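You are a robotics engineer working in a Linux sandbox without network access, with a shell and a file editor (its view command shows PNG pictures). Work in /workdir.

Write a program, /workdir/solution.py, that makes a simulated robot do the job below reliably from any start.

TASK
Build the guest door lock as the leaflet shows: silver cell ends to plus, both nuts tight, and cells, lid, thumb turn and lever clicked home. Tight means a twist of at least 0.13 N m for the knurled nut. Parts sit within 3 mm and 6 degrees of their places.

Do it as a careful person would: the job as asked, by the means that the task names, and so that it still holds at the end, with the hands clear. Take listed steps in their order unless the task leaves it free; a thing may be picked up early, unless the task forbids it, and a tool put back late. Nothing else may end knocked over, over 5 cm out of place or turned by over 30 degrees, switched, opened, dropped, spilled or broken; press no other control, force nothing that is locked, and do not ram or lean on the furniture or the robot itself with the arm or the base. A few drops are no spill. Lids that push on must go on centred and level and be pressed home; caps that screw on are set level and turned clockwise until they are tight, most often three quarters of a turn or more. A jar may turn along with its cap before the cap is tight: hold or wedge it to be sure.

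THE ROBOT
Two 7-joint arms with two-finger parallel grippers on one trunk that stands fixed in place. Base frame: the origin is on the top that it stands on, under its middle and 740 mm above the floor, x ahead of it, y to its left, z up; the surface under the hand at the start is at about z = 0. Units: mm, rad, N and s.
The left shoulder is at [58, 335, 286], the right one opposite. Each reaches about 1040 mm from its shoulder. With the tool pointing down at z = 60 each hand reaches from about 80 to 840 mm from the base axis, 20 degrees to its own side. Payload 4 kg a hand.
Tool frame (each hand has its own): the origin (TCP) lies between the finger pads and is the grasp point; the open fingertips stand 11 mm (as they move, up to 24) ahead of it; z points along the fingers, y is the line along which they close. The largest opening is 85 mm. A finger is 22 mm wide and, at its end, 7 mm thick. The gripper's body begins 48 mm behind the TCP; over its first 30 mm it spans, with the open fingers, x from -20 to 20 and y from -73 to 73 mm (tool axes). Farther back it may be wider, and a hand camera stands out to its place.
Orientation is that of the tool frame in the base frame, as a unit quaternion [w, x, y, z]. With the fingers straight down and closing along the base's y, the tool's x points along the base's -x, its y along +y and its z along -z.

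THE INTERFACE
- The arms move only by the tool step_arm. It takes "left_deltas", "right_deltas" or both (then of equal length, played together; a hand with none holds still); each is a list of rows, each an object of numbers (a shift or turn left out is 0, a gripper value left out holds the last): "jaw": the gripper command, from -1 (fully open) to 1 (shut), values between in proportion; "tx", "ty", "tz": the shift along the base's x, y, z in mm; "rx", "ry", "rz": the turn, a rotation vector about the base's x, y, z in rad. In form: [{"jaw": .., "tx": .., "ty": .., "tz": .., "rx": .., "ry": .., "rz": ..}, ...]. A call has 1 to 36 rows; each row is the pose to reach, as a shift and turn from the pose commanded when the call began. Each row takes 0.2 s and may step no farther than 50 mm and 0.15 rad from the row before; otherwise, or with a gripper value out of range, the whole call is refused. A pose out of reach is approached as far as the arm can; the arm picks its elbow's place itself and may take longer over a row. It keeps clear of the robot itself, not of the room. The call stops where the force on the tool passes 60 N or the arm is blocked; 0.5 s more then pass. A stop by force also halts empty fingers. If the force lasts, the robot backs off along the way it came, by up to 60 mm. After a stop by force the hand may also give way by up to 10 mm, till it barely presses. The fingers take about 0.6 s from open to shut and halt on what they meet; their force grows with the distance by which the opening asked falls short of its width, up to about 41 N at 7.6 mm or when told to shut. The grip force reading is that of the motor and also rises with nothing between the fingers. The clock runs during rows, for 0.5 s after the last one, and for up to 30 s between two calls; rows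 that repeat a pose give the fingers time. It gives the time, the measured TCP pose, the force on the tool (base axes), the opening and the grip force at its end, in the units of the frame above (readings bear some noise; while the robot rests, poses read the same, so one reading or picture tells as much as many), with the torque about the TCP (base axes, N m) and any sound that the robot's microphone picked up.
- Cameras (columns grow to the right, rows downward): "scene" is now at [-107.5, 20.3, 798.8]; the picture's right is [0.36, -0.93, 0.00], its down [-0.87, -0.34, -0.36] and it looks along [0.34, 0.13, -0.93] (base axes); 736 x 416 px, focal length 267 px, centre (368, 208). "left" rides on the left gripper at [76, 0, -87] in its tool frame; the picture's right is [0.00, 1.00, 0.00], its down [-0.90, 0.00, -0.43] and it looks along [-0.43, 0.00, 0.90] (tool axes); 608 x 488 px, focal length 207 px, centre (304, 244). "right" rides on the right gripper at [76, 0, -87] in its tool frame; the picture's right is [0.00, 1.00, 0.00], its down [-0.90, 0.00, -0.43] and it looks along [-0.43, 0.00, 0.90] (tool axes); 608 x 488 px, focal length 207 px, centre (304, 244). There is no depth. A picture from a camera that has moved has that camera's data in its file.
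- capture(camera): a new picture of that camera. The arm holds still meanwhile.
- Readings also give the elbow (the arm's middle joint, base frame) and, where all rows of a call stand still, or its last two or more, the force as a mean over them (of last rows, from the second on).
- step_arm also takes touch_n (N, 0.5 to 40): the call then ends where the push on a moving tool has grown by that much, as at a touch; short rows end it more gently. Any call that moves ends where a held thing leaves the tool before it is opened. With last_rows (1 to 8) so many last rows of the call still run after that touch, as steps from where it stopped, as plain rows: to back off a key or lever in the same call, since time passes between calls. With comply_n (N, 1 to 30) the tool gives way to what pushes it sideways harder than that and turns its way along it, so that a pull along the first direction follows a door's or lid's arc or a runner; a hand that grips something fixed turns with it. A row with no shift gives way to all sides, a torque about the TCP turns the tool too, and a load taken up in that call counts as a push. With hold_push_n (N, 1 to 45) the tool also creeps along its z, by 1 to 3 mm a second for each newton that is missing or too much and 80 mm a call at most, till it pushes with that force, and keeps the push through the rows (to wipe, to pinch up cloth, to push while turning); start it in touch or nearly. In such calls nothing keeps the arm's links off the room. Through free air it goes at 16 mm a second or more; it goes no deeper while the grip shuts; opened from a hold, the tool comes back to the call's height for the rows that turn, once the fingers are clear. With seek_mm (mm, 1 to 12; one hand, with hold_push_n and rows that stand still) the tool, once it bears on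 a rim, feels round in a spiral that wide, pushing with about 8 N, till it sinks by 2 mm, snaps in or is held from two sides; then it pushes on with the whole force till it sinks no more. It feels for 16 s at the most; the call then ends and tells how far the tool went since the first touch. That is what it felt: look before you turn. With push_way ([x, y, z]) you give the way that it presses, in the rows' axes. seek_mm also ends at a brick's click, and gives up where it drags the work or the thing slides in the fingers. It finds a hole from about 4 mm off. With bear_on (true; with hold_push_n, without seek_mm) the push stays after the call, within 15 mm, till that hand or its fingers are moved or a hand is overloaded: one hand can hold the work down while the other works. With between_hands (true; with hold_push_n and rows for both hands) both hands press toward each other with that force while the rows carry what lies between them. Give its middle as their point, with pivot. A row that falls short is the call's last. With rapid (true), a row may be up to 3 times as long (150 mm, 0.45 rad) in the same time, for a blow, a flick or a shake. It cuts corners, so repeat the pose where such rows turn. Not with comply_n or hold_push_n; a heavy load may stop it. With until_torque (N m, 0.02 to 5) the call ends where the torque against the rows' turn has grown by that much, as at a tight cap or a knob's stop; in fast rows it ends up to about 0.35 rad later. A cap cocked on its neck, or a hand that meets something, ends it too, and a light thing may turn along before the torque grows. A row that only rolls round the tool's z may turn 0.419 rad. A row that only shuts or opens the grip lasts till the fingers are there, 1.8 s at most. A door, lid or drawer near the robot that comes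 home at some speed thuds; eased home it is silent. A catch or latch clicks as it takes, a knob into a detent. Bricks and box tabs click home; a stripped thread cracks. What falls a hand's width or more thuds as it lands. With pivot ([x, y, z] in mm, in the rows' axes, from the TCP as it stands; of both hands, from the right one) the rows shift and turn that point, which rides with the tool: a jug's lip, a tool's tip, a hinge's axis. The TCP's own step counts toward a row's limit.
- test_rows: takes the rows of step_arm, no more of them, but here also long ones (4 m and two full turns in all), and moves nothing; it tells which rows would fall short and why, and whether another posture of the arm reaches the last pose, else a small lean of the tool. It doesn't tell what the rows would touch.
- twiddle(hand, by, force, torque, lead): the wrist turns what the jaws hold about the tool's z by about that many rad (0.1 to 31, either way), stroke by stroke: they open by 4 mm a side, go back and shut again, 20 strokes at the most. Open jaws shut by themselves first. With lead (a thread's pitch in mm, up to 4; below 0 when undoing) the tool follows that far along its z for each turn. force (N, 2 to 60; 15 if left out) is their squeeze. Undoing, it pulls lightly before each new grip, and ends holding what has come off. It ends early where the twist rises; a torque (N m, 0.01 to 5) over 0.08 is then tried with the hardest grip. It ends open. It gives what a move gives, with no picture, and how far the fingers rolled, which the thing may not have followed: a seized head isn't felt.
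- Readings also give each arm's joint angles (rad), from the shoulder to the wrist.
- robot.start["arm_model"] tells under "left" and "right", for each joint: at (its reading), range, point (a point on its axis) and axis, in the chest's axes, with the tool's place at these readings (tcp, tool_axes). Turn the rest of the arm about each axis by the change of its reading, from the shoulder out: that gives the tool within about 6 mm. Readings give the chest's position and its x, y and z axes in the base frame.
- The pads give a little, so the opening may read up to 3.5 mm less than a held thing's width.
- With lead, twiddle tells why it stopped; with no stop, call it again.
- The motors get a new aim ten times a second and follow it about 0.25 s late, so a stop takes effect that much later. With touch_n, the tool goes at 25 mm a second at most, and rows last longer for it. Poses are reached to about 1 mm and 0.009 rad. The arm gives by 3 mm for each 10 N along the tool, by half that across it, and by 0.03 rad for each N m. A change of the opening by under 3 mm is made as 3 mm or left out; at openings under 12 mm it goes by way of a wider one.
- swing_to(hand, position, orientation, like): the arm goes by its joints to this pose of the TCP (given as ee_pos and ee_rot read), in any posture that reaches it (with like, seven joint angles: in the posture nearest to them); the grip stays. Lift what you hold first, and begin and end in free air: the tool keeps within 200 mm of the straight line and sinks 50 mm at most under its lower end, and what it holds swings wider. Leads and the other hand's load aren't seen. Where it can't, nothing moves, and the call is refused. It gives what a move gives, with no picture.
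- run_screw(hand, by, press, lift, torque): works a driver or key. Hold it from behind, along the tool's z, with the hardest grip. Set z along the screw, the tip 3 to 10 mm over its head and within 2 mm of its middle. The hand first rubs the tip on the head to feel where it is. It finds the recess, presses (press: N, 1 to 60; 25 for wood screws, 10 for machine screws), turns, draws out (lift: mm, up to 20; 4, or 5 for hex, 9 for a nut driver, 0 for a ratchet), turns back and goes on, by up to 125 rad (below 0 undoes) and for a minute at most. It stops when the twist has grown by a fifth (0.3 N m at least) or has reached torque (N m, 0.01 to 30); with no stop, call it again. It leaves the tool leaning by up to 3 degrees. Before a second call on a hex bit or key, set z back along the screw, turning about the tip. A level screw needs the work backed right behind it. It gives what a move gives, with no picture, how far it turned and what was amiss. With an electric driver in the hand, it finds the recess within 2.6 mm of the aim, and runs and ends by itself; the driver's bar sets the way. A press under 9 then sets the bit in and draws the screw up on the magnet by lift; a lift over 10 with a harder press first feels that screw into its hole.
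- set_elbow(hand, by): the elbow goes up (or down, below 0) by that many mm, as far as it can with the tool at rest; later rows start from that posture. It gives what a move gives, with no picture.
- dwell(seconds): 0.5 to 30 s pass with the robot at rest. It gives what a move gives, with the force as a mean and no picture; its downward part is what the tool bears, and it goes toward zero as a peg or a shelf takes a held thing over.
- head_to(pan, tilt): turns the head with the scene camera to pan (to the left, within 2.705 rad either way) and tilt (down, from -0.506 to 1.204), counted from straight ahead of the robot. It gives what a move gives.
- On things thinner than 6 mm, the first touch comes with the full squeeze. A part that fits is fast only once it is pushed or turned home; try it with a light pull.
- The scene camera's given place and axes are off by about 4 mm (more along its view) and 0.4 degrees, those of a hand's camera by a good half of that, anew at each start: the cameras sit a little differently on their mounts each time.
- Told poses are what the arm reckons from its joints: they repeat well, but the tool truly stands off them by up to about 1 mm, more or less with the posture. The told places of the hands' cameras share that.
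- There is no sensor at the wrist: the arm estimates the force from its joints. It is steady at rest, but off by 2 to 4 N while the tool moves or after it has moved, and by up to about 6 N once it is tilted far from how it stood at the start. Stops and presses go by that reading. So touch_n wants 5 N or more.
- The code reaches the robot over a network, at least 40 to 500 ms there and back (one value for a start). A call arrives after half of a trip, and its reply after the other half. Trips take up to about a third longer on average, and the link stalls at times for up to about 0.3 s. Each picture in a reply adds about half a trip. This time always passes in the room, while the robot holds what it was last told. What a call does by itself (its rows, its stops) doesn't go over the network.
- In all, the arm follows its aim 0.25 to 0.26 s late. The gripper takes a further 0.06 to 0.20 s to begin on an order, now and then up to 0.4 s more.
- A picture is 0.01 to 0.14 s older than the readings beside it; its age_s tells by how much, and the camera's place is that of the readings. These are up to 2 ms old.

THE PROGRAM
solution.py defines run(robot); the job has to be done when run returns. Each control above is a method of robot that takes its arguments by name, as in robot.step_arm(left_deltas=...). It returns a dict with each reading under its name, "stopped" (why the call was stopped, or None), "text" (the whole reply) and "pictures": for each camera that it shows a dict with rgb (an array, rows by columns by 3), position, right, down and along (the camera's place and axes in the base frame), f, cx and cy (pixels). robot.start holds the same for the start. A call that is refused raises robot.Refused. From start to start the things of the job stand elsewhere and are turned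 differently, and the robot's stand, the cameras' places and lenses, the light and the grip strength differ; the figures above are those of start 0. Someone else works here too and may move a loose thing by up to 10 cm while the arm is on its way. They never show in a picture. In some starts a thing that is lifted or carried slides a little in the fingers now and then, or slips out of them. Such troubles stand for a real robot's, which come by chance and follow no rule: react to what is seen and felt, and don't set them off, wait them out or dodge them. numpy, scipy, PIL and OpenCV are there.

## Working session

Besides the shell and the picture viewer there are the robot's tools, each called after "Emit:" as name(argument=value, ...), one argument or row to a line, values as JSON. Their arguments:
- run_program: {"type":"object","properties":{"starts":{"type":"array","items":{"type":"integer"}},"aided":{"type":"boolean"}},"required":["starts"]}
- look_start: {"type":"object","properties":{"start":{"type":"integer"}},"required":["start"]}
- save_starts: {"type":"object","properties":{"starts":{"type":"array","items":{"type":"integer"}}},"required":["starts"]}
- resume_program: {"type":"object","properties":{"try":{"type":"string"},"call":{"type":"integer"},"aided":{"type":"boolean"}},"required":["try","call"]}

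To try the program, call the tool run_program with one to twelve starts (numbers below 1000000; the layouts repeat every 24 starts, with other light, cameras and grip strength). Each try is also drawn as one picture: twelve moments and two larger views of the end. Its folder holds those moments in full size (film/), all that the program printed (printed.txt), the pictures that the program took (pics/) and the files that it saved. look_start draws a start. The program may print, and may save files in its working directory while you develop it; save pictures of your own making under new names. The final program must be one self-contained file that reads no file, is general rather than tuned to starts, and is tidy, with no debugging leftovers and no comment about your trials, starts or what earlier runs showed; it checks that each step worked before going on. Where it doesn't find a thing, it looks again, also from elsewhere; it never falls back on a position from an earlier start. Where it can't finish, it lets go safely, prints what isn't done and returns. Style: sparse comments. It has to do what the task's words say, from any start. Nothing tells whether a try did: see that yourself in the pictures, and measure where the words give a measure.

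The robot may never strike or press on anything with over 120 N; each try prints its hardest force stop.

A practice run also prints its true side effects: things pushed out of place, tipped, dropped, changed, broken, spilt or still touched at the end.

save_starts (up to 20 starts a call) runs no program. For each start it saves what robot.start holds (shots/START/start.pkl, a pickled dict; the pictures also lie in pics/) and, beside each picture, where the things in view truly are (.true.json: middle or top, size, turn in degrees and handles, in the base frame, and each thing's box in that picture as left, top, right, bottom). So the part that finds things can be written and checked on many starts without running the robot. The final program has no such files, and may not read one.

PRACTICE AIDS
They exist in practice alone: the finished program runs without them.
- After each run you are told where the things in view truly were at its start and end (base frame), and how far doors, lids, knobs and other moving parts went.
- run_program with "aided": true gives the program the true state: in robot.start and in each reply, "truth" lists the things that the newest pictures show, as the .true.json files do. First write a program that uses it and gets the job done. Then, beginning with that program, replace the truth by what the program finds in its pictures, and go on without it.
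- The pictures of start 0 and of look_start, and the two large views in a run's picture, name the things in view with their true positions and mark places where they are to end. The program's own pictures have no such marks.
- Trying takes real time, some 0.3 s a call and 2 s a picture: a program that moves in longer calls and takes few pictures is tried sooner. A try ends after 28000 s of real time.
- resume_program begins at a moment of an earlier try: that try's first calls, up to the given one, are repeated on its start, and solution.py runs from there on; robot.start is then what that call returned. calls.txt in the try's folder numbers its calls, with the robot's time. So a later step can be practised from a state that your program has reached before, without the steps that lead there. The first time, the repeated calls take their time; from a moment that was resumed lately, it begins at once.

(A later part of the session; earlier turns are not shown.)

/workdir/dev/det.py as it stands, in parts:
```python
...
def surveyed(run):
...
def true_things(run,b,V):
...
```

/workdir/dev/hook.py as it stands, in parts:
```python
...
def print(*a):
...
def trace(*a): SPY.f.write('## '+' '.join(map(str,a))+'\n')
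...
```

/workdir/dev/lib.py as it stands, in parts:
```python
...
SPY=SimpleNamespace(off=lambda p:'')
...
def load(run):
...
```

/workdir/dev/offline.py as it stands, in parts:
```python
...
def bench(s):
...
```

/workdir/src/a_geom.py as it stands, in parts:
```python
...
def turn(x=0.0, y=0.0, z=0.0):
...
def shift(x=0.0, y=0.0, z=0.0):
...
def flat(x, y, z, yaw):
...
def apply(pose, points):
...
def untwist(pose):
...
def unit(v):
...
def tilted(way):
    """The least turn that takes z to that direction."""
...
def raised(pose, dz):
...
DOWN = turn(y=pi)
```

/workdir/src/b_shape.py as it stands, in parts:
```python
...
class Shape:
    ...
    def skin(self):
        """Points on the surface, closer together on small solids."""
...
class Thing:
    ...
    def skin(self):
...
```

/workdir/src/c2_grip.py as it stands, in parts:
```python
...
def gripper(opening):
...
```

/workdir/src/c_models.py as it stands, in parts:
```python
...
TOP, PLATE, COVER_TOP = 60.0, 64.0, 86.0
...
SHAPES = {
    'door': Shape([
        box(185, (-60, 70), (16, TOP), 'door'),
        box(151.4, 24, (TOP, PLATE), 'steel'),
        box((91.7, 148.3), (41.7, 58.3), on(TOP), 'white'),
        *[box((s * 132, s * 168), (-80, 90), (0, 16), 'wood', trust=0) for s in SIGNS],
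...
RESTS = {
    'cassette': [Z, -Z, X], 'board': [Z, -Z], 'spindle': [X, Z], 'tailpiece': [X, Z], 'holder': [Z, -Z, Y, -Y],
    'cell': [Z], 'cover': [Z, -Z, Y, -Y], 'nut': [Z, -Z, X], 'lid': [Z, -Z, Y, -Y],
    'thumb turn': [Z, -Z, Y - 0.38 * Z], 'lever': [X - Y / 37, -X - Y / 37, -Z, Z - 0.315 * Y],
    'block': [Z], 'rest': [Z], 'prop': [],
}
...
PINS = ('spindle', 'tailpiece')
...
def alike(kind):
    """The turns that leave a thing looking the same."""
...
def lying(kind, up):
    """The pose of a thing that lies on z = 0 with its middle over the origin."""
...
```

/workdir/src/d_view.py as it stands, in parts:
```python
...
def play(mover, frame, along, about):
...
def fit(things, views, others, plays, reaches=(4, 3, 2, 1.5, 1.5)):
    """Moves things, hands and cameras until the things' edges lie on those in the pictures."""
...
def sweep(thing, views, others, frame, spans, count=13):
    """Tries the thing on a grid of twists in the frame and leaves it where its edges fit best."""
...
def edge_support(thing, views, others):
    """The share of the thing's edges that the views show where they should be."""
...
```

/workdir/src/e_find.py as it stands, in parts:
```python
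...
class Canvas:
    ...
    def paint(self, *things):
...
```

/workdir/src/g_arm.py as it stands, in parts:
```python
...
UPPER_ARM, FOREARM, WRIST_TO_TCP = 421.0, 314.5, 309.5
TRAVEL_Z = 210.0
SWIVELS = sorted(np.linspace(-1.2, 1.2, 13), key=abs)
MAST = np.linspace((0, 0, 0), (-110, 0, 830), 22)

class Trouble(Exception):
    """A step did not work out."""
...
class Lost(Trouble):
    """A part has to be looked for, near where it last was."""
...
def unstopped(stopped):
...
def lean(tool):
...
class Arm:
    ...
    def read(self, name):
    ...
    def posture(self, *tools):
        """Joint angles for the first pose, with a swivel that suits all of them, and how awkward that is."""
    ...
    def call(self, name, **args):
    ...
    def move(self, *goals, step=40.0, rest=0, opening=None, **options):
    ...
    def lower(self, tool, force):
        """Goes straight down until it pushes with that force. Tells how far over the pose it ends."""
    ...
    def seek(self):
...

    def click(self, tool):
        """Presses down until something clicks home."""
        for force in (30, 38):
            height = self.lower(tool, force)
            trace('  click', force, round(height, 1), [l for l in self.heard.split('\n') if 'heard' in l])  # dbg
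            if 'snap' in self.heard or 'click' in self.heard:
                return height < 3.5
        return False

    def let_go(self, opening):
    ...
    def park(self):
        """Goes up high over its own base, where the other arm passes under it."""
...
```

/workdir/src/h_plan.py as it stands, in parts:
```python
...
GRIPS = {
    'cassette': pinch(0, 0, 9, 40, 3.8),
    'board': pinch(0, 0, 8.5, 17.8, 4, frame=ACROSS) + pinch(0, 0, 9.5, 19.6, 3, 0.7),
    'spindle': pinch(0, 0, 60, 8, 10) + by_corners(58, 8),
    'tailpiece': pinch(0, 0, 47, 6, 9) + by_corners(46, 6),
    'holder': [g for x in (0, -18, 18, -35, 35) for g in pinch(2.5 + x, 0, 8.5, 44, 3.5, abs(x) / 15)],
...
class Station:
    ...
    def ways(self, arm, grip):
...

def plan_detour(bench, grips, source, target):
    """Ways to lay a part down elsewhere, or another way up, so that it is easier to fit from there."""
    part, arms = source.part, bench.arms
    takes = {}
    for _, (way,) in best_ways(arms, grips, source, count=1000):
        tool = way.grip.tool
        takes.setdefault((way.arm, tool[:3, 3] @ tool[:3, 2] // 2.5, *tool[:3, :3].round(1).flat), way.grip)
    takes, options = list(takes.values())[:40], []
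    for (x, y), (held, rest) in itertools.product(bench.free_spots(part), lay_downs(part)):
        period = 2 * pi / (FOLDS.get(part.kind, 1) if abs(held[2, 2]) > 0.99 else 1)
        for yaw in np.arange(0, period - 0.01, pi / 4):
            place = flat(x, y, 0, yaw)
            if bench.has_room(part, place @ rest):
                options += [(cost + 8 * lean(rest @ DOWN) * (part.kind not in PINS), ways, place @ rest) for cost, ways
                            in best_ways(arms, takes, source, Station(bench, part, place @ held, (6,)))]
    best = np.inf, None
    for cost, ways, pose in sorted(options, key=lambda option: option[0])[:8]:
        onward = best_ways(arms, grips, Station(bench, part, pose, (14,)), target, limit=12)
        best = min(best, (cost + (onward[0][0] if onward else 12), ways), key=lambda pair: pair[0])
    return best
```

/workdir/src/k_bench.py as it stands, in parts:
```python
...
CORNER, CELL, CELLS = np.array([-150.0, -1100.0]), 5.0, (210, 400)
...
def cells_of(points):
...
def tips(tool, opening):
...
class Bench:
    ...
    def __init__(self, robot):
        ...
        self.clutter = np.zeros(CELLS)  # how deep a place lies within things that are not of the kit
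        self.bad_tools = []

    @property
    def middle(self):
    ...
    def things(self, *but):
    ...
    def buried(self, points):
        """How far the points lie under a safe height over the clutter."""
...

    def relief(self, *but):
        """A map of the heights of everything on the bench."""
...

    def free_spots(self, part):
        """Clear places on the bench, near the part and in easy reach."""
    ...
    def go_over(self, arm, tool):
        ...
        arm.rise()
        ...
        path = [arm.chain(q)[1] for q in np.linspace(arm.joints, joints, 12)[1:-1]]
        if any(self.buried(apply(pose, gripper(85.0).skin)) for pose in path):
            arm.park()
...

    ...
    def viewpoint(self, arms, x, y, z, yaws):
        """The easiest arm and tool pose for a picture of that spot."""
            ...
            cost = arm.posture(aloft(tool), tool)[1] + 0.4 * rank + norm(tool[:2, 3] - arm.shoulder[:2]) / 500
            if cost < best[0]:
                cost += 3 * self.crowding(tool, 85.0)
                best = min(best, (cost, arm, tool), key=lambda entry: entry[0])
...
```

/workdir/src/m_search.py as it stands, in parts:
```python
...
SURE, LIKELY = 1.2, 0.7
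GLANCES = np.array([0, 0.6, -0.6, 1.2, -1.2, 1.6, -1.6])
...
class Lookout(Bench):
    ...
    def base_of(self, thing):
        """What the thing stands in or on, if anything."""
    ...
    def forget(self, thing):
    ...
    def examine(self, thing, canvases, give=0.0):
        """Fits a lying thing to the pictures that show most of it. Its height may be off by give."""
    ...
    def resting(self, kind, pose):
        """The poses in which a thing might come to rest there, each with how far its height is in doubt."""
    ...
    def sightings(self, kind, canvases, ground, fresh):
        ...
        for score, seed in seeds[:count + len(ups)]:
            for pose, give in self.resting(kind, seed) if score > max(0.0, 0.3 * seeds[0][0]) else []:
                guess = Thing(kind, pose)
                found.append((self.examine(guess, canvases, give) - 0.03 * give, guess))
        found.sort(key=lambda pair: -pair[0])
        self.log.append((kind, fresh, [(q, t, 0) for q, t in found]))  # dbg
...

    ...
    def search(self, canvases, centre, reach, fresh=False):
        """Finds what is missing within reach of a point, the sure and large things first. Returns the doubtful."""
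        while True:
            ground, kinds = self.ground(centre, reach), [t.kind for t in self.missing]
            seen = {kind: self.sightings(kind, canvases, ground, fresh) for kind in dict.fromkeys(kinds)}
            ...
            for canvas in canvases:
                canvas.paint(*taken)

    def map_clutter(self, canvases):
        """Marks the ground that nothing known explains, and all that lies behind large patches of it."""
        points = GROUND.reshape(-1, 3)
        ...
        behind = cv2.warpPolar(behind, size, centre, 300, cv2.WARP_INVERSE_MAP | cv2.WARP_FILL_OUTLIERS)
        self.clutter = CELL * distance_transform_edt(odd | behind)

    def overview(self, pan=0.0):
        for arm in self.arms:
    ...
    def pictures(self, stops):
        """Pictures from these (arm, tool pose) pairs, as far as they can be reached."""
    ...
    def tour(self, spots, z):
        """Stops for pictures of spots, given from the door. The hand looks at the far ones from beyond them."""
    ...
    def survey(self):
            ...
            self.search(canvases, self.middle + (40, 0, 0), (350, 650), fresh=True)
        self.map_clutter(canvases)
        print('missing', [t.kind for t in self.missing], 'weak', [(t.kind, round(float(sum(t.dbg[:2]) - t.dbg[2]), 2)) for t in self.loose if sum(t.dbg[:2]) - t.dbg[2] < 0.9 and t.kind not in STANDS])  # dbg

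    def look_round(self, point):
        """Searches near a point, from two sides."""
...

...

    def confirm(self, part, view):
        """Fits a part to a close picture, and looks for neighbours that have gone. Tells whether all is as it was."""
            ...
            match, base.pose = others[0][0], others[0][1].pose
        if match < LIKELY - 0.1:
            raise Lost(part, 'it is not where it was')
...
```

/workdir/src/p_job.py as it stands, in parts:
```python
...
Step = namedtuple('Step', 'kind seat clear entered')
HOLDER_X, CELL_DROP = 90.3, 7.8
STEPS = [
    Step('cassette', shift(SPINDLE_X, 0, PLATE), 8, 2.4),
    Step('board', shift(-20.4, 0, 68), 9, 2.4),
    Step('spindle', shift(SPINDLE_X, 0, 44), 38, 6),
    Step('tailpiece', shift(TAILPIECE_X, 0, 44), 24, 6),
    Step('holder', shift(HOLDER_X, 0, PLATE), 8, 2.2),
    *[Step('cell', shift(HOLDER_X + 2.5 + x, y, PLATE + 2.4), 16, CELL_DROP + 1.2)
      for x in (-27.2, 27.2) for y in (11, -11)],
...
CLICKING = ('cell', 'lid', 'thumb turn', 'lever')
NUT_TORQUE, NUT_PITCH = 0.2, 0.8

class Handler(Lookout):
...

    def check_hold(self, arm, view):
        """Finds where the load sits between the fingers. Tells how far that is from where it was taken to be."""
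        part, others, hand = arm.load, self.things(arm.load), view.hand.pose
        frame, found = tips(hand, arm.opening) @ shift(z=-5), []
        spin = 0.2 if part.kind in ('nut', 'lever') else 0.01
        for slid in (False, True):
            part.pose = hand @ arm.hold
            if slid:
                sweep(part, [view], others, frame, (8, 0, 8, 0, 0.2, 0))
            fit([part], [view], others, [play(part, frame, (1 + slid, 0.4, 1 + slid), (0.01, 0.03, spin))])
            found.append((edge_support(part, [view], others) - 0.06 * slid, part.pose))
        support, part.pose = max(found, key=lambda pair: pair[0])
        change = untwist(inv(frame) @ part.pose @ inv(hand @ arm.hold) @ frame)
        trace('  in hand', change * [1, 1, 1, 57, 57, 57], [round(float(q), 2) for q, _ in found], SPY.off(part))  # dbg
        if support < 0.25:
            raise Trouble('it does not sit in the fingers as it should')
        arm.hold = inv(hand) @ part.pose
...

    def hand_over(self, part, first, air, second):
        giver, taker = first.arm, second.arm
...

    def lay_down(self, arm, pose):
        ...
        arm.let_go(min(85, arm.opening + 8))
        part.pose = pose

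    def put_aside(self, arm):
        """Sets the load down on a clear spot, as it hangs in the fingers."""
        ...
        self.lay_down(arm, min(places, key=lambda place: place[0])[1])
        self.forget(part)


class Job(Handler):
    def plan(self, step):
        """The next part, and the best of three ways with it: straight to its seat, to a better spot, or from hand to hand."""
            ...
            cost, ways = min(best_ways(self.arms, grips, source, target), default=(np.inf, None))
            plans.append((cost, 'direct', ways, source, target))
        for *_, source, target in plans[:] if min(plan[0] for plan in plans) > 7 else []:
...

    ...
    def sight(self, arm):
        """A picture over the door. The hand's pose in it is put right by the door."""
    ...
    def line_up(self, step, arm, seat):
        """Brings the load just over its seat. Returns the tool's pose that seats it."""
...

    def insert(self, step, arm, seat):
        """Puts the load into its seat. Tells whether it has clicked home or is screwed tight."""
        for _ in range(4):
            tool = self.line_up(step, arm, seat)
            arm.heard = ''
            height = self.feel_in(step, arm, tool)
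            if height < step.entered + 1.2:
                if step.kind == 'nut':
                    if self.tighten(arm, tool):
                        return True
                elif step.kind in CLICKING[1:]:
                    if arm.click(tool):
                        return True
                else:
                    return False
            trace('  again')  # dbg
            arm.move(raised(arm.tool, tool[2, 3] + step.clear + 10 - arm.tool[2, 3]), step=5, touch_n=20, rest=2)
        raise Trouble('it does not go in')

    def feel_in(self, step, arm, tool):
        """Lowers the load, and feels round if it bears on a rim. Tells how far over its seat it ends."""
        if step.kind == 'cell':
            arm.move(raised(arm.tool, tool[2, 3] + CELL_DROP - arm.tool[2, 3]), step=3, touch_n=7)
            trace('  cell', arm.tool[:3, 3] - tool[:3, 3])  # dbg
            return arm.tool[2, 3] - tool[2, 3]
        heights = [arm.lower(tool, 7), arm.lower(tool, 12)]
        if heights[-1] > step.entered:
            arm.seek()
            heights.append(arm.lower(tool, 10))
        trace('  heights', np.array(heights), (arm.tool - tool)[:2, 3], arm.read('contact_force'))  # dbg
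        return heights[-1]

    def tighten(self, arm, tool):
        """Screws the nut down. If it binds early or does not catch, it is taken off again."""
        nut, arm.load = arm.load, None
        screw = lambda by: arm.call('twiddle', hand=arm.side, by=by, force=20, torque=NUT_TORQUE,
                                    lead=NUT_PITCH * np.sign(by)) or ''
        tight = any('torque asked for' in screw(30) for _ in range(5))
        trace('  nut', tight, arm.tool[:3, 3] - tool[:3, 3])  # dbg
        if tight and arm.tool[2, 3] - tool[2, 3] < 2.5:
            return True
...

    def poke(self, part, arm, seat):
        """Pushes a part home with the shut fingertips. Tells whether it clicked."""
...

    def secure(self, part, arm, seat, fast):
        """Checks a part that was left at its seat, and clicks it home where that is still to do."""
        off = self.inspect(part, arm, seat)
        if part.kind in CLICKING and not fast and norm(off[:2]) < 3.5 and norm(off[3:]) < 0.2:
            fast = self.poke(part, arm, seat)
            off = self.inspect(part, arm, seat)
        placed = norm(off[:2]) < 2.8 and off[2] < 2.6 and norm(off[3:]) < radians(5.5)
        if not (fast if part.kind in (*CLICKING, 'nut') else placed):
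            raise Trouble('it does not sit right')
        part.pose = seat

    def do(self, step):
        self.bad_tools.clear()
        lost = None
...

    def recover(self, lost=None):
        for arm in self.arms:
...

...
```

```bash
cd /workdir/dev; cat > sub.py <<'EOF'
import glob
def path(f): return f if f.startswith('/') else glob.glob(f'/workdir/src/{f}_*.py')[0]
def sub(f,a,b):
    f=path(f); s=open(f).read()
    if s.count(a)!=1: print('SUB FAILED',f,s.count(a),repr(a[:90])); return
    open(f,'w').write(s.replace(a,b))
def put(f,first,nxt,text):
    """replace from first up to (not including) nxt"""
    f=path(f); s=open(f).read()
    try: a=s.index(first); b=s.index(nxt,a+5) if nxt else len(s)
    except ValueError: print('PUT FAILED',f,first,nxt); return
    open(f,'w').write(s[:a]+text+s[b:])
EOF
python3 - <<'EOF'
from sub import *
open(path('c'),'a').write('''

def settled(kind, pose):
    """The pose that a thing falls into when it is let go on the bench."""
    ups = [pose[:3, :3] @ same[:3, :3] @ unit(up) for up in RESTS[kind] for same in alike(kind)]
    centre = apply(pose, SHAPES[kind].middle)
    pose = shift(*centre) @ tilted(max(ups, key=lambda up: up[2])).T @ shift(*-centre) @ pose
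    return raised(pose, -apply(pose, SHAPES[kind].skin)[:, 2].min())
''')
open(path('d'),'a').write('''

def refit(thing, views, others, frame, along, about, spans, pitches=(0,)):
    """Fits a thing near its pose; or farther off, if the views clearly favour that. Returns the support."""
    first, found = thing.pose, []
    for pitch in (None, *pitches):
        thing.pose = frame @ turn(y=pitch or 0) @ inv(frame) @ first
        if pitch is not None:
            sweep(thing, views, others, frame, spans, 9)
        fit([thing], views, others, [play(thing, frame, along, np.maximum(about, [0, 0.03 * (pitch is not None), 0]))])
        support = edge_support(thing, views, others)
        found.append((support if pitch is None else (support - 0.08) / 1.25, support, thing.pose))
        if found[0][1] > 0.6:
            break
    thing.dbg = [round(float(f[1]), 2) for f in (found[0], max(found[1:] or found, key=lambda f: f[1]))]  # dbg
    _, support, thing.pose = max(found, key=lambda entry: entry[0])
    return support
''')
sub('h',"""def plan_detour(bench, grips, source, target):""","""def lay_downs(part):
    \"\"\"The poses in which a part may be let go. From the tilted ones it tips over.\"\"\"
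    now, turnable = part.pose[2, :3], part.kind not in ('lever', *PINS)
    for up in RESTS[part.kind][:None if turnable and now[2] < 0.9 else 1]:
        yield raised(lying(part.kind, up), 0.5)
        if turnable and abs(now @ unit(up)) < 0.5:
            yield raised(lying(part.kind, unit(up) + 0.42 * now), 2)


def plan_detour(bench, grips, source, target):""")
sub('h',"""    for (x, y), (held, rest) in itertools.product(bench.free_spots(part), lay_downs(part)):
        period""","""    for (x, y), held in itertools.product(bench.free_spots(part), lay_downs(part)):
        rest = settled(part.kind, held)
        period""")
sub('h',"8 * lean(rest @ DOWN) * (part.kind not in PINS)","8 * lean(rest @ DOWN)")
sub('k',"""        self.bad_tools = []
""","""        self.fixtures = np.zeros(CELLS, bool)  # where the large ones of these stand
        self.bad_tools = []
""")
sub('k',"""        if any(self.buried(apply(pose, gripper(85.0).skin)) for pose in path):""","""        if any(self.buried(apply(pose, gripper(85.0).skin)) or self.over_fixtures(pose) for pose in path):""")
sub('k',"""    def relief(self, *but):""","""    def over_fixtures(self, tool):
        return self.fixtures[cells_of(apply(tool, gripper(85.0).skin))].any()

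    def relief(self, *but):""")
sub('k',"""            if cost < best[0]:
                cost += 3""","""            if cost < best[0] and not self.over_fixtures(tool):
                cost += 3""")
put('m',"            for pose, give in self.resting(kind, seed) if","        found.sort(","""            centre = apply(seed, SHAPES[kind].middle)
            if score < max(0.0, 0.3 * seeds[0][0]) or self.fixtures[cells_of(centre[None])]:
                continue
            spins = 10 if SHAPES[kind].radius < 25 and abs(seed[2, 2]) < 0.9 else 1
            for yaw in np.linspace(0, 2 * pi, spins, False):
                for pose, give in self.resting(kind, flat(*centre, yaw) @ shift(*-centre) @ seed):
                    guess = Thing(kind, pose)
                    found.append((self.examine(guess, canvases, give) - 0.03 * give, guess))
""")
sub('m',"explains, and all that lies behind large patches of it.","explains. Returns the large patches of it, with what lies behind them.")
sub('m',"""(odd | behind)
""","""(odd | behind)
        return (large | behind) > 0
""")
sub('m',"""        self.map_clutter(canvases)
        print('missing'""","""        self.fixtures = self.map_clutter(canvases)
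        print('missing'""")
put('m','    def look_round(','    def confirm(','''    def close_ups(self, point, z, yaw):
        """Pictures of a point from two opposite sides, with the hand at that height where it can be."""
        at_hand, stops = [arm for arm in self.arms if not arm.parked], []
        for yaws in (yaw + GLANCES, yaw + pi + GLANCES):
            tries = itertools.product((0, 0.2, 0.4), (at_hand, self.arms), (z, z + 45, TRAVEL_Z))
            found = (self.viewpoint(arms, *(point + inward * (self.middle - point))[:2], height, yaws)
                     for inward, arms, height in tries)
            stops.append(next((stop for stop in found if stop[0]), (None, None)))
        return self.pictures(stops)

    def look_round(self, point):
        """Searches near a point, and takes a closer look at what it finds."""
        trace('look near', point)  # dbg
        before, views = list(self.loose), self.close_ups(point, 170, 0)
        self.search(self.canvases(views), point, 170)
        for thing in [t for t in self.loose if t not in before and t.kind in GRIPS and not self.base_of(t)]:
            trace('  found', thing.kind, thing.middle, 'up', thing.pose[2, :3], np.array(thing.dbg), SPY.off(thing))  # dbg
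            self.forget(thing)
            views += self.close_ups(thing.middle, thing.skin[:, 2].max() + 70, pi / 2)
            self.search(self.canvases(views), thing.middle, 40 + thing.shape.radius)
            for t in self.loose[-1:]: trace('  closer', t.kind, t.middle, 'up', t.pose[2, :3], np.array(t.dbg), SPY.off(t))  # dbg

    def hunt(self, kind):
        """The loose things of a kind. Failing any, it looks all over the bench."""
        known = lambda: [t for t in self.loose if t.kind == kind]
        for offset, z in ((0, 210), (60, 170), (-60, 170)):
            if known():
                break
            trace('look all over', kind)  # dbg
            spots = itertools.product((170 + offset / 2, -140 + offset), np.linspace(-480, 480, 5) + offset)
            canvases = self.canvases(self.pictures(self.tour(spots, z)))
            doubtful = [t for _, t in self.search(canvases, self.middle, (400, 700)).get(kind, [])[:2]]
            for lead in known() + doubtful + [t for t in self.missing if t.kind == kind and t.pose is not None]:
                if lead in self.loose or not known():
                    self.forget(lead)
                    self.look_round(lead.middle)
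        if not known():
            raise Trouble(f'the {kind} is not to be found')
        return known()

''')
sub('m',"if match < LIKELY - 0.1:","if match < LIKELY / 2:")
sub('m',"        while True:\n            ground","        while canvases:\n            ground")
sub('m',"canvas.paint(*taken)\n","canvas.paint(*taken)\n        return {}\n")
sub('g',"return height < 3.5","return height < 3")
sub('p',"HOLDER_X, CELL_DROP = 90.3, 7.8","HOLDER_X, CELL_DROP = 90.1, 6.4")
sub('p',"PLATE + 2.4), 16, CELL_DROP + 1.2)","PLATE + 3.8), 15, CELL_DROP + 1.2)")
sub('p',"NUT_TORQUE, NUT_PITCH = 0.2, 0.8","""POCKETED = ('cassette', 'board', 'holder', 'cover')
NUT_TORQUE, NUT_TURN = 0.2, 38.0
RINGS = [apply(turn(z=2 * pi * k / count), radius * X) for radius, count in ((1.3, 6), (2.6, 9)) for k in range(count)]""")
put('p','    def check_hold','    def hand_over','''    def check_hold(self, arm, view):
        """Finds where the load sits between the fingers. Tells how far that is from where it was taken to be."""
        part, hand = arm.load, view.hand.pose
        part.pose, frame = hand @ arm.hold, tips(hand, arm.opening) @ shift(z=-5)
        frame = frame @ turn(y=np.arctan2(-frame[2, 0], -frame[2, 2]))
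        sideways = 6 * (part.kind in (*POCKETED, 'lid', 'lever'))
        support = refit(part, [view], self.things(part), frame, (0.9, 0.4, 0.6), (0.01, 0.006, 0.01),
                        (sideways, 0, 10, 0, 0.08, 0), np.linspace(-0.48, 0.48, 7))
        change = untwist(inv(frame) @ part.pose @ inv(hand @ arm.hold) @ frame)
        trace('  in hand', change * [1, 1, 1, 57, 57, 57], part.dbg, SPY.off(part))  # dbg
        if support < 0.25:
            raise Trouble('it does not sit in the fingers as it should')
        arm.hold = inv(hand) @ part.pose
        return norm(change * [1, 1, 1, 30, 30, 0])

''')
put('p','    def insert','    def poke','''    def insert(self, step, arm, seat):
        """Puts the load into its seat. Tells whether it has clicked home or is screwed tight."""
        for _ in range(2):
            tool = self.line_up(step, arm, seat)
            arm.heard = ''
            height = self.feel_in(step, arm, tool)
            if height < step.entered + 1.2:
                if step.kind != 'nut':
                    return arm.clicked and height < 3
                if height > 2 and self.tighten(arm):
                    return True
            trace('  again')  # dbg
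            arm.move(raised(arm.tool, tool[2, 3] + step.clear + 10 - arm.tool[2, 3]), step=5, touch_n=20, rest=2)
        raise Trouble('it does not go in')

    def feel_in(self, step, arm, tool):
        """Lowers the load, and feels round where it may bear on a rim. Tells how far over its seat it ends."""
        if step.kind == 'cell':
            arm.move(raised(tool, CELL_DROP), step=3, touch_n=7)
            trace('  cell', arm.tool[:3, 3] - tool[:3, 3])  # dbg
            return arm.tool[2, 3] - tool[2, 3]
        height = arm.lower(tool, 7)
        heights = [height]  # dbg
        if step.kind in POCKETED:
            arm.seek()
        height = arm.lower(tool, 12)
        for aside in RINGS:
            heights.append(height)  # dbg
            if height < step.entered:
                break
            arm.move(raised(arm.tool, 3), shift(*aside) @ raised(tool, height + 3), step=3)
            height = arm.lower(tool, 10)
        trace('  heights', np.array(heights), (arm.tool - tool)[:2, 3], arm.read('contact_force'))  # dbg
        return height

    def tighten(self, arm):
        """Screws the nut down. If it binds early or does not catch, it is taken off again."""
        nut, arm.load = arm.load, None
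        stopped, turned = arm.screw(1.5 * NUT_TURN, NUT_TORQUE)
        trace('  nut', stopped, turned)  # dbg
        if 'torque asked for' in stopped and turned > 0.6 * NUT_TURN:
            return True
        if arm.opening > 10:
            arm.screw(-1.5 * NUT_TURN, 1.5 * NUT_TORQUE)
        if not 10 < arm.opening < 21:
            arm.let_go(30)
            raise Lost(nut, 'the nut did not go on')
        arm.load = nut
        return False

    def inspect(self, part, arm, seat, height):
        """Fits a part that was left that far over its seat to two pictures. Returns its twist from the seat."""
        clear = max(135, apply(seat, part.shape.high)[2] + 30)
        above = raised(arm.tool, clear - tips(arm.tool, 85)[2, 3])
        unstopped(arm.move(above, step=20))
        asides = [shift(*step * above[:3, axis] * [1, 1, 0]) @ above for axis, step in ((0, -70), (1, 60), (1, -60))]
        views = []
        for tool in above, min(asides, key=lambda tool: min(99, arm.posture(tool)[1]) // 1.5):
            unstopped(arm.move(tool, step=25, opening=85, rest=3))
            views.append(self.sight(arm))
        part.pose, centre = raised(seat, height), shift(*part.shape.middle)
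        support = refit(part, views, self.things(part), shift(*part.middle), (2, 2, 0.5 if part.kind in PINS else 1.5),
                        0.04, (4, 4, 8, 0, 0, 0))
        off = untwist(inv(seat @ centre) @ part.pose @ centre)
        trace('  seated', off * [1, 1, 1, 57, 57, 57], 'support %.2f' % support, SPY.off(Thing(part.kind, seat)))  # dbg
        if support < 0.27:
            raise Lost(part, 'it is not at its seat')
        return off * [1, 1, 1, part.kind != 'cell', 1, part.kind != 'nut']

''')
put('p','    def secure','    def do(','''    def secure(self, part, arm, seat, fast):
        """Checks a part that was left at its seat, and clicks it home where that is still to do."""
        if not fast and part.kind != 'nut':
            off = self.inspect(part, arm, seat, {'cell': CELL_DROP, 'lever': 3}.get(part.kind, 0))
            if part.kind in CLICKING:
                fast = norm(off[:2]) < 3.5 and norm(off[3:]) < 0.15 and self.poke(part, arm, seat)
            else:
                fast = norm(off[:2]) < 2.8 and off[2] < 2.6 and norm(off[3:]) < radians(5.5)
        if not fast:
            raise Lost(part, 'it does not sit right')
        part.pose = seat

''')
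put('p','    def recover','\n\ndef run','''    def recover(self, lost):
        """Empties the hands, and looks for what is lost."""
        for arm in self.arms:
            if arm.load:
                lost = self.put_aside(arm)
        if lost:
            self.forget(lost)
            self.look_round(lost.middle)

    def stand_clear(self):
        for arm in sorted(self.arms, key=lambda arm: arm.parked):
            for _ in range(3):
                with contextlib.suppress(Trouble):
                    if arm.load:
                        self.put_aside(arm)
                    arm.park()
''')
sub('p',"        part.pose = pose\n\n    def put_aside","        part.pose = settled(part.kind, pose)\n\n    def put_aside")
sub('p',"        self.forget(part)\n\n\nclass Job","        return part\n\n\nclass Job")
sub('p',"plans.append((cost, 'direct',","plans.append((cost - 4 * (part.middle[2] > TOP), 'direct',")
sub('g',"""    def click(self, tool):""","""    def screw(self, angle, torque):
        \"\"\"Turns what lies between the jaws, a few strokes at a time. Tells why it ended, and how far it turned.\"\"\"
        way, turned = float(np.sign(angle)), 0.0
        for _ in range(int(abs(angle) / 4)):
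            stopped = self.call('twiddle', hand=self.side, by=5.2 * way, force=20, torque=torque, lead=NUT_PITCH * way) or ''
            turned += abs(self.bench.reading.get('fingers rolled') or 0)
            trace('    joints', self.joints, self.read('elbow'), turned)  # dbg
            if turned > abs(angle) or any(words in stopped for words in ('torque asked for', 'nothing', 'off')):
                break
            self.call('set_elbow', hand=self.side, by=200)
            trace('    joints', self.joints, self.read('elbow'))  # dbg
        return stopped, turned

    @property
    def clicked(self):
        return 'snap' in self.heard or 'click' in self.heard

    def click(self, tool):""")
sub('g',"if 'snap' in self.heard or 'click' in self.heard:","if self.clicked:")
sub('g',"TRAVEL_Z = 210.0\n","TRAVEL_Z = 210.0\nNUT_PITCH = 0.8\n")
EOF
python3 - <<'EOF'
import pickle
D=pickle.load(open('/workdir/runs/020_start81/log.pkl','rb'))
print([{k:v for k,v in l['last'].items() if 'roll' in k or 'stroke' in k} for l in D['log'] if any('roll' in k for k in l['last'])])
EOF
cat > plans.py <<'EOF'
from det import *
import time
run=sys.argv[1]; b,V=surveyed(run); b.loose=true_things(run,b,V); b.reading=pickle.load(open(f'/workdir/runs/{run}/log.pkl','rb'))['start']
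b.missing=[]
S={s.kind:s for s in STEPS}
def tryplan(kind,up=None,yaw=0):
    p=[t for t in b.loose if t.kind==kind][0]; b.loose=[t for t in b.loose if t.kind!=kind or t is p]
    if up is not None: p.pose=flat(*b.free_spots(p)[0],0,yaw)@lying(kind,up)
    print(kind,up)
    for _ in range(4):
        t=time.time()
        try: part,how,ways=b.plan(S[kind])
        except Trouble as e: print('   ',e); return
        print('    %.1fs'%(time.time()-t),ways[0].grip.width,ways[-1].grip.width,np.round(tips(ways[0].grip.tool,ways[0].grip.width)[:3,3]),np.round(tips(ways[-1].grip.tool,ways[-1].grip.width)[:3,3]))
        if how!='detour': return
        p.pose=settled(kind,ways[-1].part); print('    up now',p.pose[2,:3])
tryplan('lever')
for up in RESTS['lever'][1:]: tryplan('lever',up,1)
for k in ('nut','thumb turn','spindle','tailpiece','board','cassette'):
    for up in RESTS[k][k not in PINS:]: tryplan(k,up,1)
EOF
export OMP_NUM_THREADS=1 OPENBLAS_NUM_THREADS=1; python3 plans.py 017_start50 | cut -c1-70
```

```text
[]
lever None
plan lever handover right 7.9 lean 0.30 0.26 26.5 [ 143.32 -562.27   2
    3.2s 12.5 19.6 [-4. 74. 38.] [ 0. 30. 32.]
lever [-1.   -0.03 -0.  ]
plan lever handover right 6.6 lean 0.03 0.26 26.5 [ 102.17 -588.31   2
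    2.3s 12.5 19.6 [ 7. 90. 38.] [ 0. 30. 32.]
lever [-0. -0. -1.]
    there is no way to take it
lever [ 0.   -0.32  1.  ]
plan lever direct right 1.8 lean 0.31 0.00 33.6 [ 137.48 -628.91   49.
    0.2s 19.6 19.6 [ 0. 28. 32.] [ 0. 28. 32.]
nut [-0. -0. -1.]
plan nut detour right 33.9 lean 0.52 0.65 31.6 [ 592.88 -574.45   28.2
    7.0s 17.6 17.6 [4. 0. 6.] [4. 0. 6.]
    up now [-1.  0.  0.]
plan nut detour right 26.9 lean 0.00 0.00 31.6 [ 592.85 -582.5    28.7
    6.3s 17.6 17.6 [-4.  0.  7.] [-4.  0.  7.]
    up now [ 1.  0. -0.]
plan nut detour right 26.9 lean 0.00 0.00 31.6 [ 592.85 -582.5    28.7
    6.2s 17.6 17.6 [-4.  0.  7.] [-4.  0.  7.]
    up now [ 1.  0. -0.]
plan nut detour right 26.9 lean 0.00 0.00 31.6 [ 592.85 -582.5    28.7
    6.2s 17.6 17.6 [-4.  0.  7.] [-4.  0.  7.]
    up now [ 1.  0. -0.]
nut [1. 0. 0.]
plan nut detour right 26.6 lean 0.00 0.00 31.6 [ 592.31 -582.79   28.7
    6.0s 17.6 17.6 [-4.  0.  7.] [-4.  0.  7.]
    up now [ 1.  0. -0.]
plan nut detour right 26.6 lean 0.00 0.00 31.6 [292.75 -22.75  28.78] 
    3.3s 17.6 17.6 [-4.  0.  7.] [-4.  0.  7.]
    up now [ 1.  0. -0.]
plan nut detour right 26.6 lean 0.00 0.00 31.6 [292.75 -22.75  28.78] 
    3.2s 17.6 17.6 [-4.  0.  7.] [-4.  0.  7.]
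    up now [ 1.  0. -0.]
plan nut detour right 26.6 lean 0.00 0.00 31.6 [292.75 -22.75  28.78] 
    3.2s 17.6 17.6 [-4.  0.  7.] [-4.  0.  7.]
    up now [ 1.  0. -0.]
thumb turn [-0. -0. -1.]
plan thumb turn detour right 36.3 lean 0.26 0.62 48 [ 436.76 -750.24  
    5.2s 34 34 [-0. -1. 18.] [-0. -1. 18.]
    up now [-0.    0.93 -0.36]
plan thumb turn detour right 31.9 lean 0.10 0.10 48 [ 435.72 -750.72  
    4.8s 34 34 [ 0.  6. 16.] [ 0.  6. 16.]
    up now [-0.   -0.93 -0.36]
plan thumb turn detour right 31.9 lean 0.10 0.10 48 [ 435.72 -750.72  
    5.1s 34 34 [ 0.  6. 16.] [ 0.  6. 16.]
    up now [-0.   -0.93 -0.36]
plan thumb turn detour right 31.9 lean 0.10 0.10 48 [ 435.72 -750.72  
    5.2s 34 34 [ 0.  6. 16.] [ 0.  6. 16.]
    up now [-0.   -0.93 -0.36]
thumb turn [ 0.    1.   -0.38]
plan thumb turn detour right 31.9 lean 0.10 0.10 48 [ 436.33 -749.96  
    5.1s 34 34 [ 0.  6. 16.] [ 0.  6. 16.]
    up now [-0.   -0.93 -0.36]
plan thumb turn detour left 31.8 lean 0.10 0.10 48 [ 420.72 -124.28   
    5.0s 34 34 [ 0.  6. 16.] [ 0.  6. 16.]
    up now [-0.   -0.93 -0.36]
plan thumb turn detour left 31.8 lean 0.10 0.10 48 [ 420.72 -124.28   
    5.0s 34 34 [ 0.  6. 16.] [ 0.  6. 16.]
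    up now [-0.   -0.93 -0.36]
plan thumb turn detour left 31.8 lean 0.10 0.10 48 [ 420.72 -124.28   
    5.1s 34 34 [ 0.  6. 16.] [ 0.  6. 16.]
    up now [-0.   -0.93 -0.36]
spindle [1. 0. 0.]
plan spindle direct right 10.4 lean 0.79 0.79 22 [ 609.84 -205.01   26
    3.2s 8 8 [ 5.  0. 50.] [ 5.  0. 50.]
spindle [0. 0. 1.]
plan spindle direct right 0.3 lean 0.00 0.00 22 [ 627.5 -177.5   74.7]
    0.1s 8 8 [ 0.  0. 50.] [ 0.  0. 50.]
tailpiece [1. 0. 0.]
plan tailpiece direct right 10.4 lean 0.79 0.79 20 [ 577.57 -295.75   
    3.4s 6 6 [ 6.  0. 38.] [ 6.  0. 38.]
tailpiece [0. 0. 1.]
plan tailpiece direct right 1.2 lean 0.26 0.26 20 [ 595.9  -274.68   6
    0.5s 6 6 [ 2.  0. 38.] [ 2.  0. 38.]
board [-0. -0. -1.]
    there is no way to take it
cassette [-0. -0. -1.]
plan cassette detour right 34.9 lean 0.52 0.65 54 [191.35  15.03  26.9
    10.9s 40 40 [ 7. -0.  7.] [ 7. -0.  7.]
    up now [-1.  0.  0.]
plan cassette direct left 14.3 lean 0.79 0.79 54 [353.04 208.04  30.1 
    9.1s 40 40 [-6.  0. 13.] [-6.  0. 13.]
cassette [1. 0. 0.]
plan cassette detour right 8.9 lean 0.52 0.65 54 [331.31 187.85  36.44
    10.3s 40 40 [3. 0. 7.] [3. 0. 7.]
    up now [0. 0. 1.]
plan cassette direct left 1.8 lean 0.00 0.00 54 [187.5   17.5   27.98]
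    1.3s 40 40 [0. 0. 5.] [0. 0. 5.]
```

```bash
cd /workdir; ls; wc -l src/*.py; ls dev; ls runs 2>/dev/null | tail -5; cat dev/build.sh
```

```text
__pycache__
dev
old
pics
runs
shots
solution.py
src
start0
   80 src/a_geom.py
  147 src/b_shape.py
   24 src/c2_grip.py
  110 src/c_models.py
  203 src/d_view.py
  163 src/e_find.py
  274 src/g_arm.py
  161 src/h_plan.py
  148 src/k_bench.py
  309 src/m_search.py
  343 src/p_job.py
 1962 total
aid.py
ba.py
base.py
build.sh
d1.py
d2.py
d3.py
det.py
hook.py
lay.py
leaf.py
lib.py
mknet.py
net.pkl
offline.py
p
plans.py
px.py
show.py
st.py
state.py
sub.py
t1.py
t2.py
t3.py
t_survey.py
t_up.py
tr.py
tv.sh
020_start79
020_start80
020_start81
020_start82
020_start83
#!/bin/bash
# build.sh [trial.py] -> dev build ; build.sh final -> clean build
cd /workdir
if [ "$1" = final ]; then cat src/*.py | grep -v '# dbg$' > solution.py; else cat src/*.py "$@" dev/hook.py > solution.py; fi
python3 -m py_compile solution.py && wc -l solution.py
```

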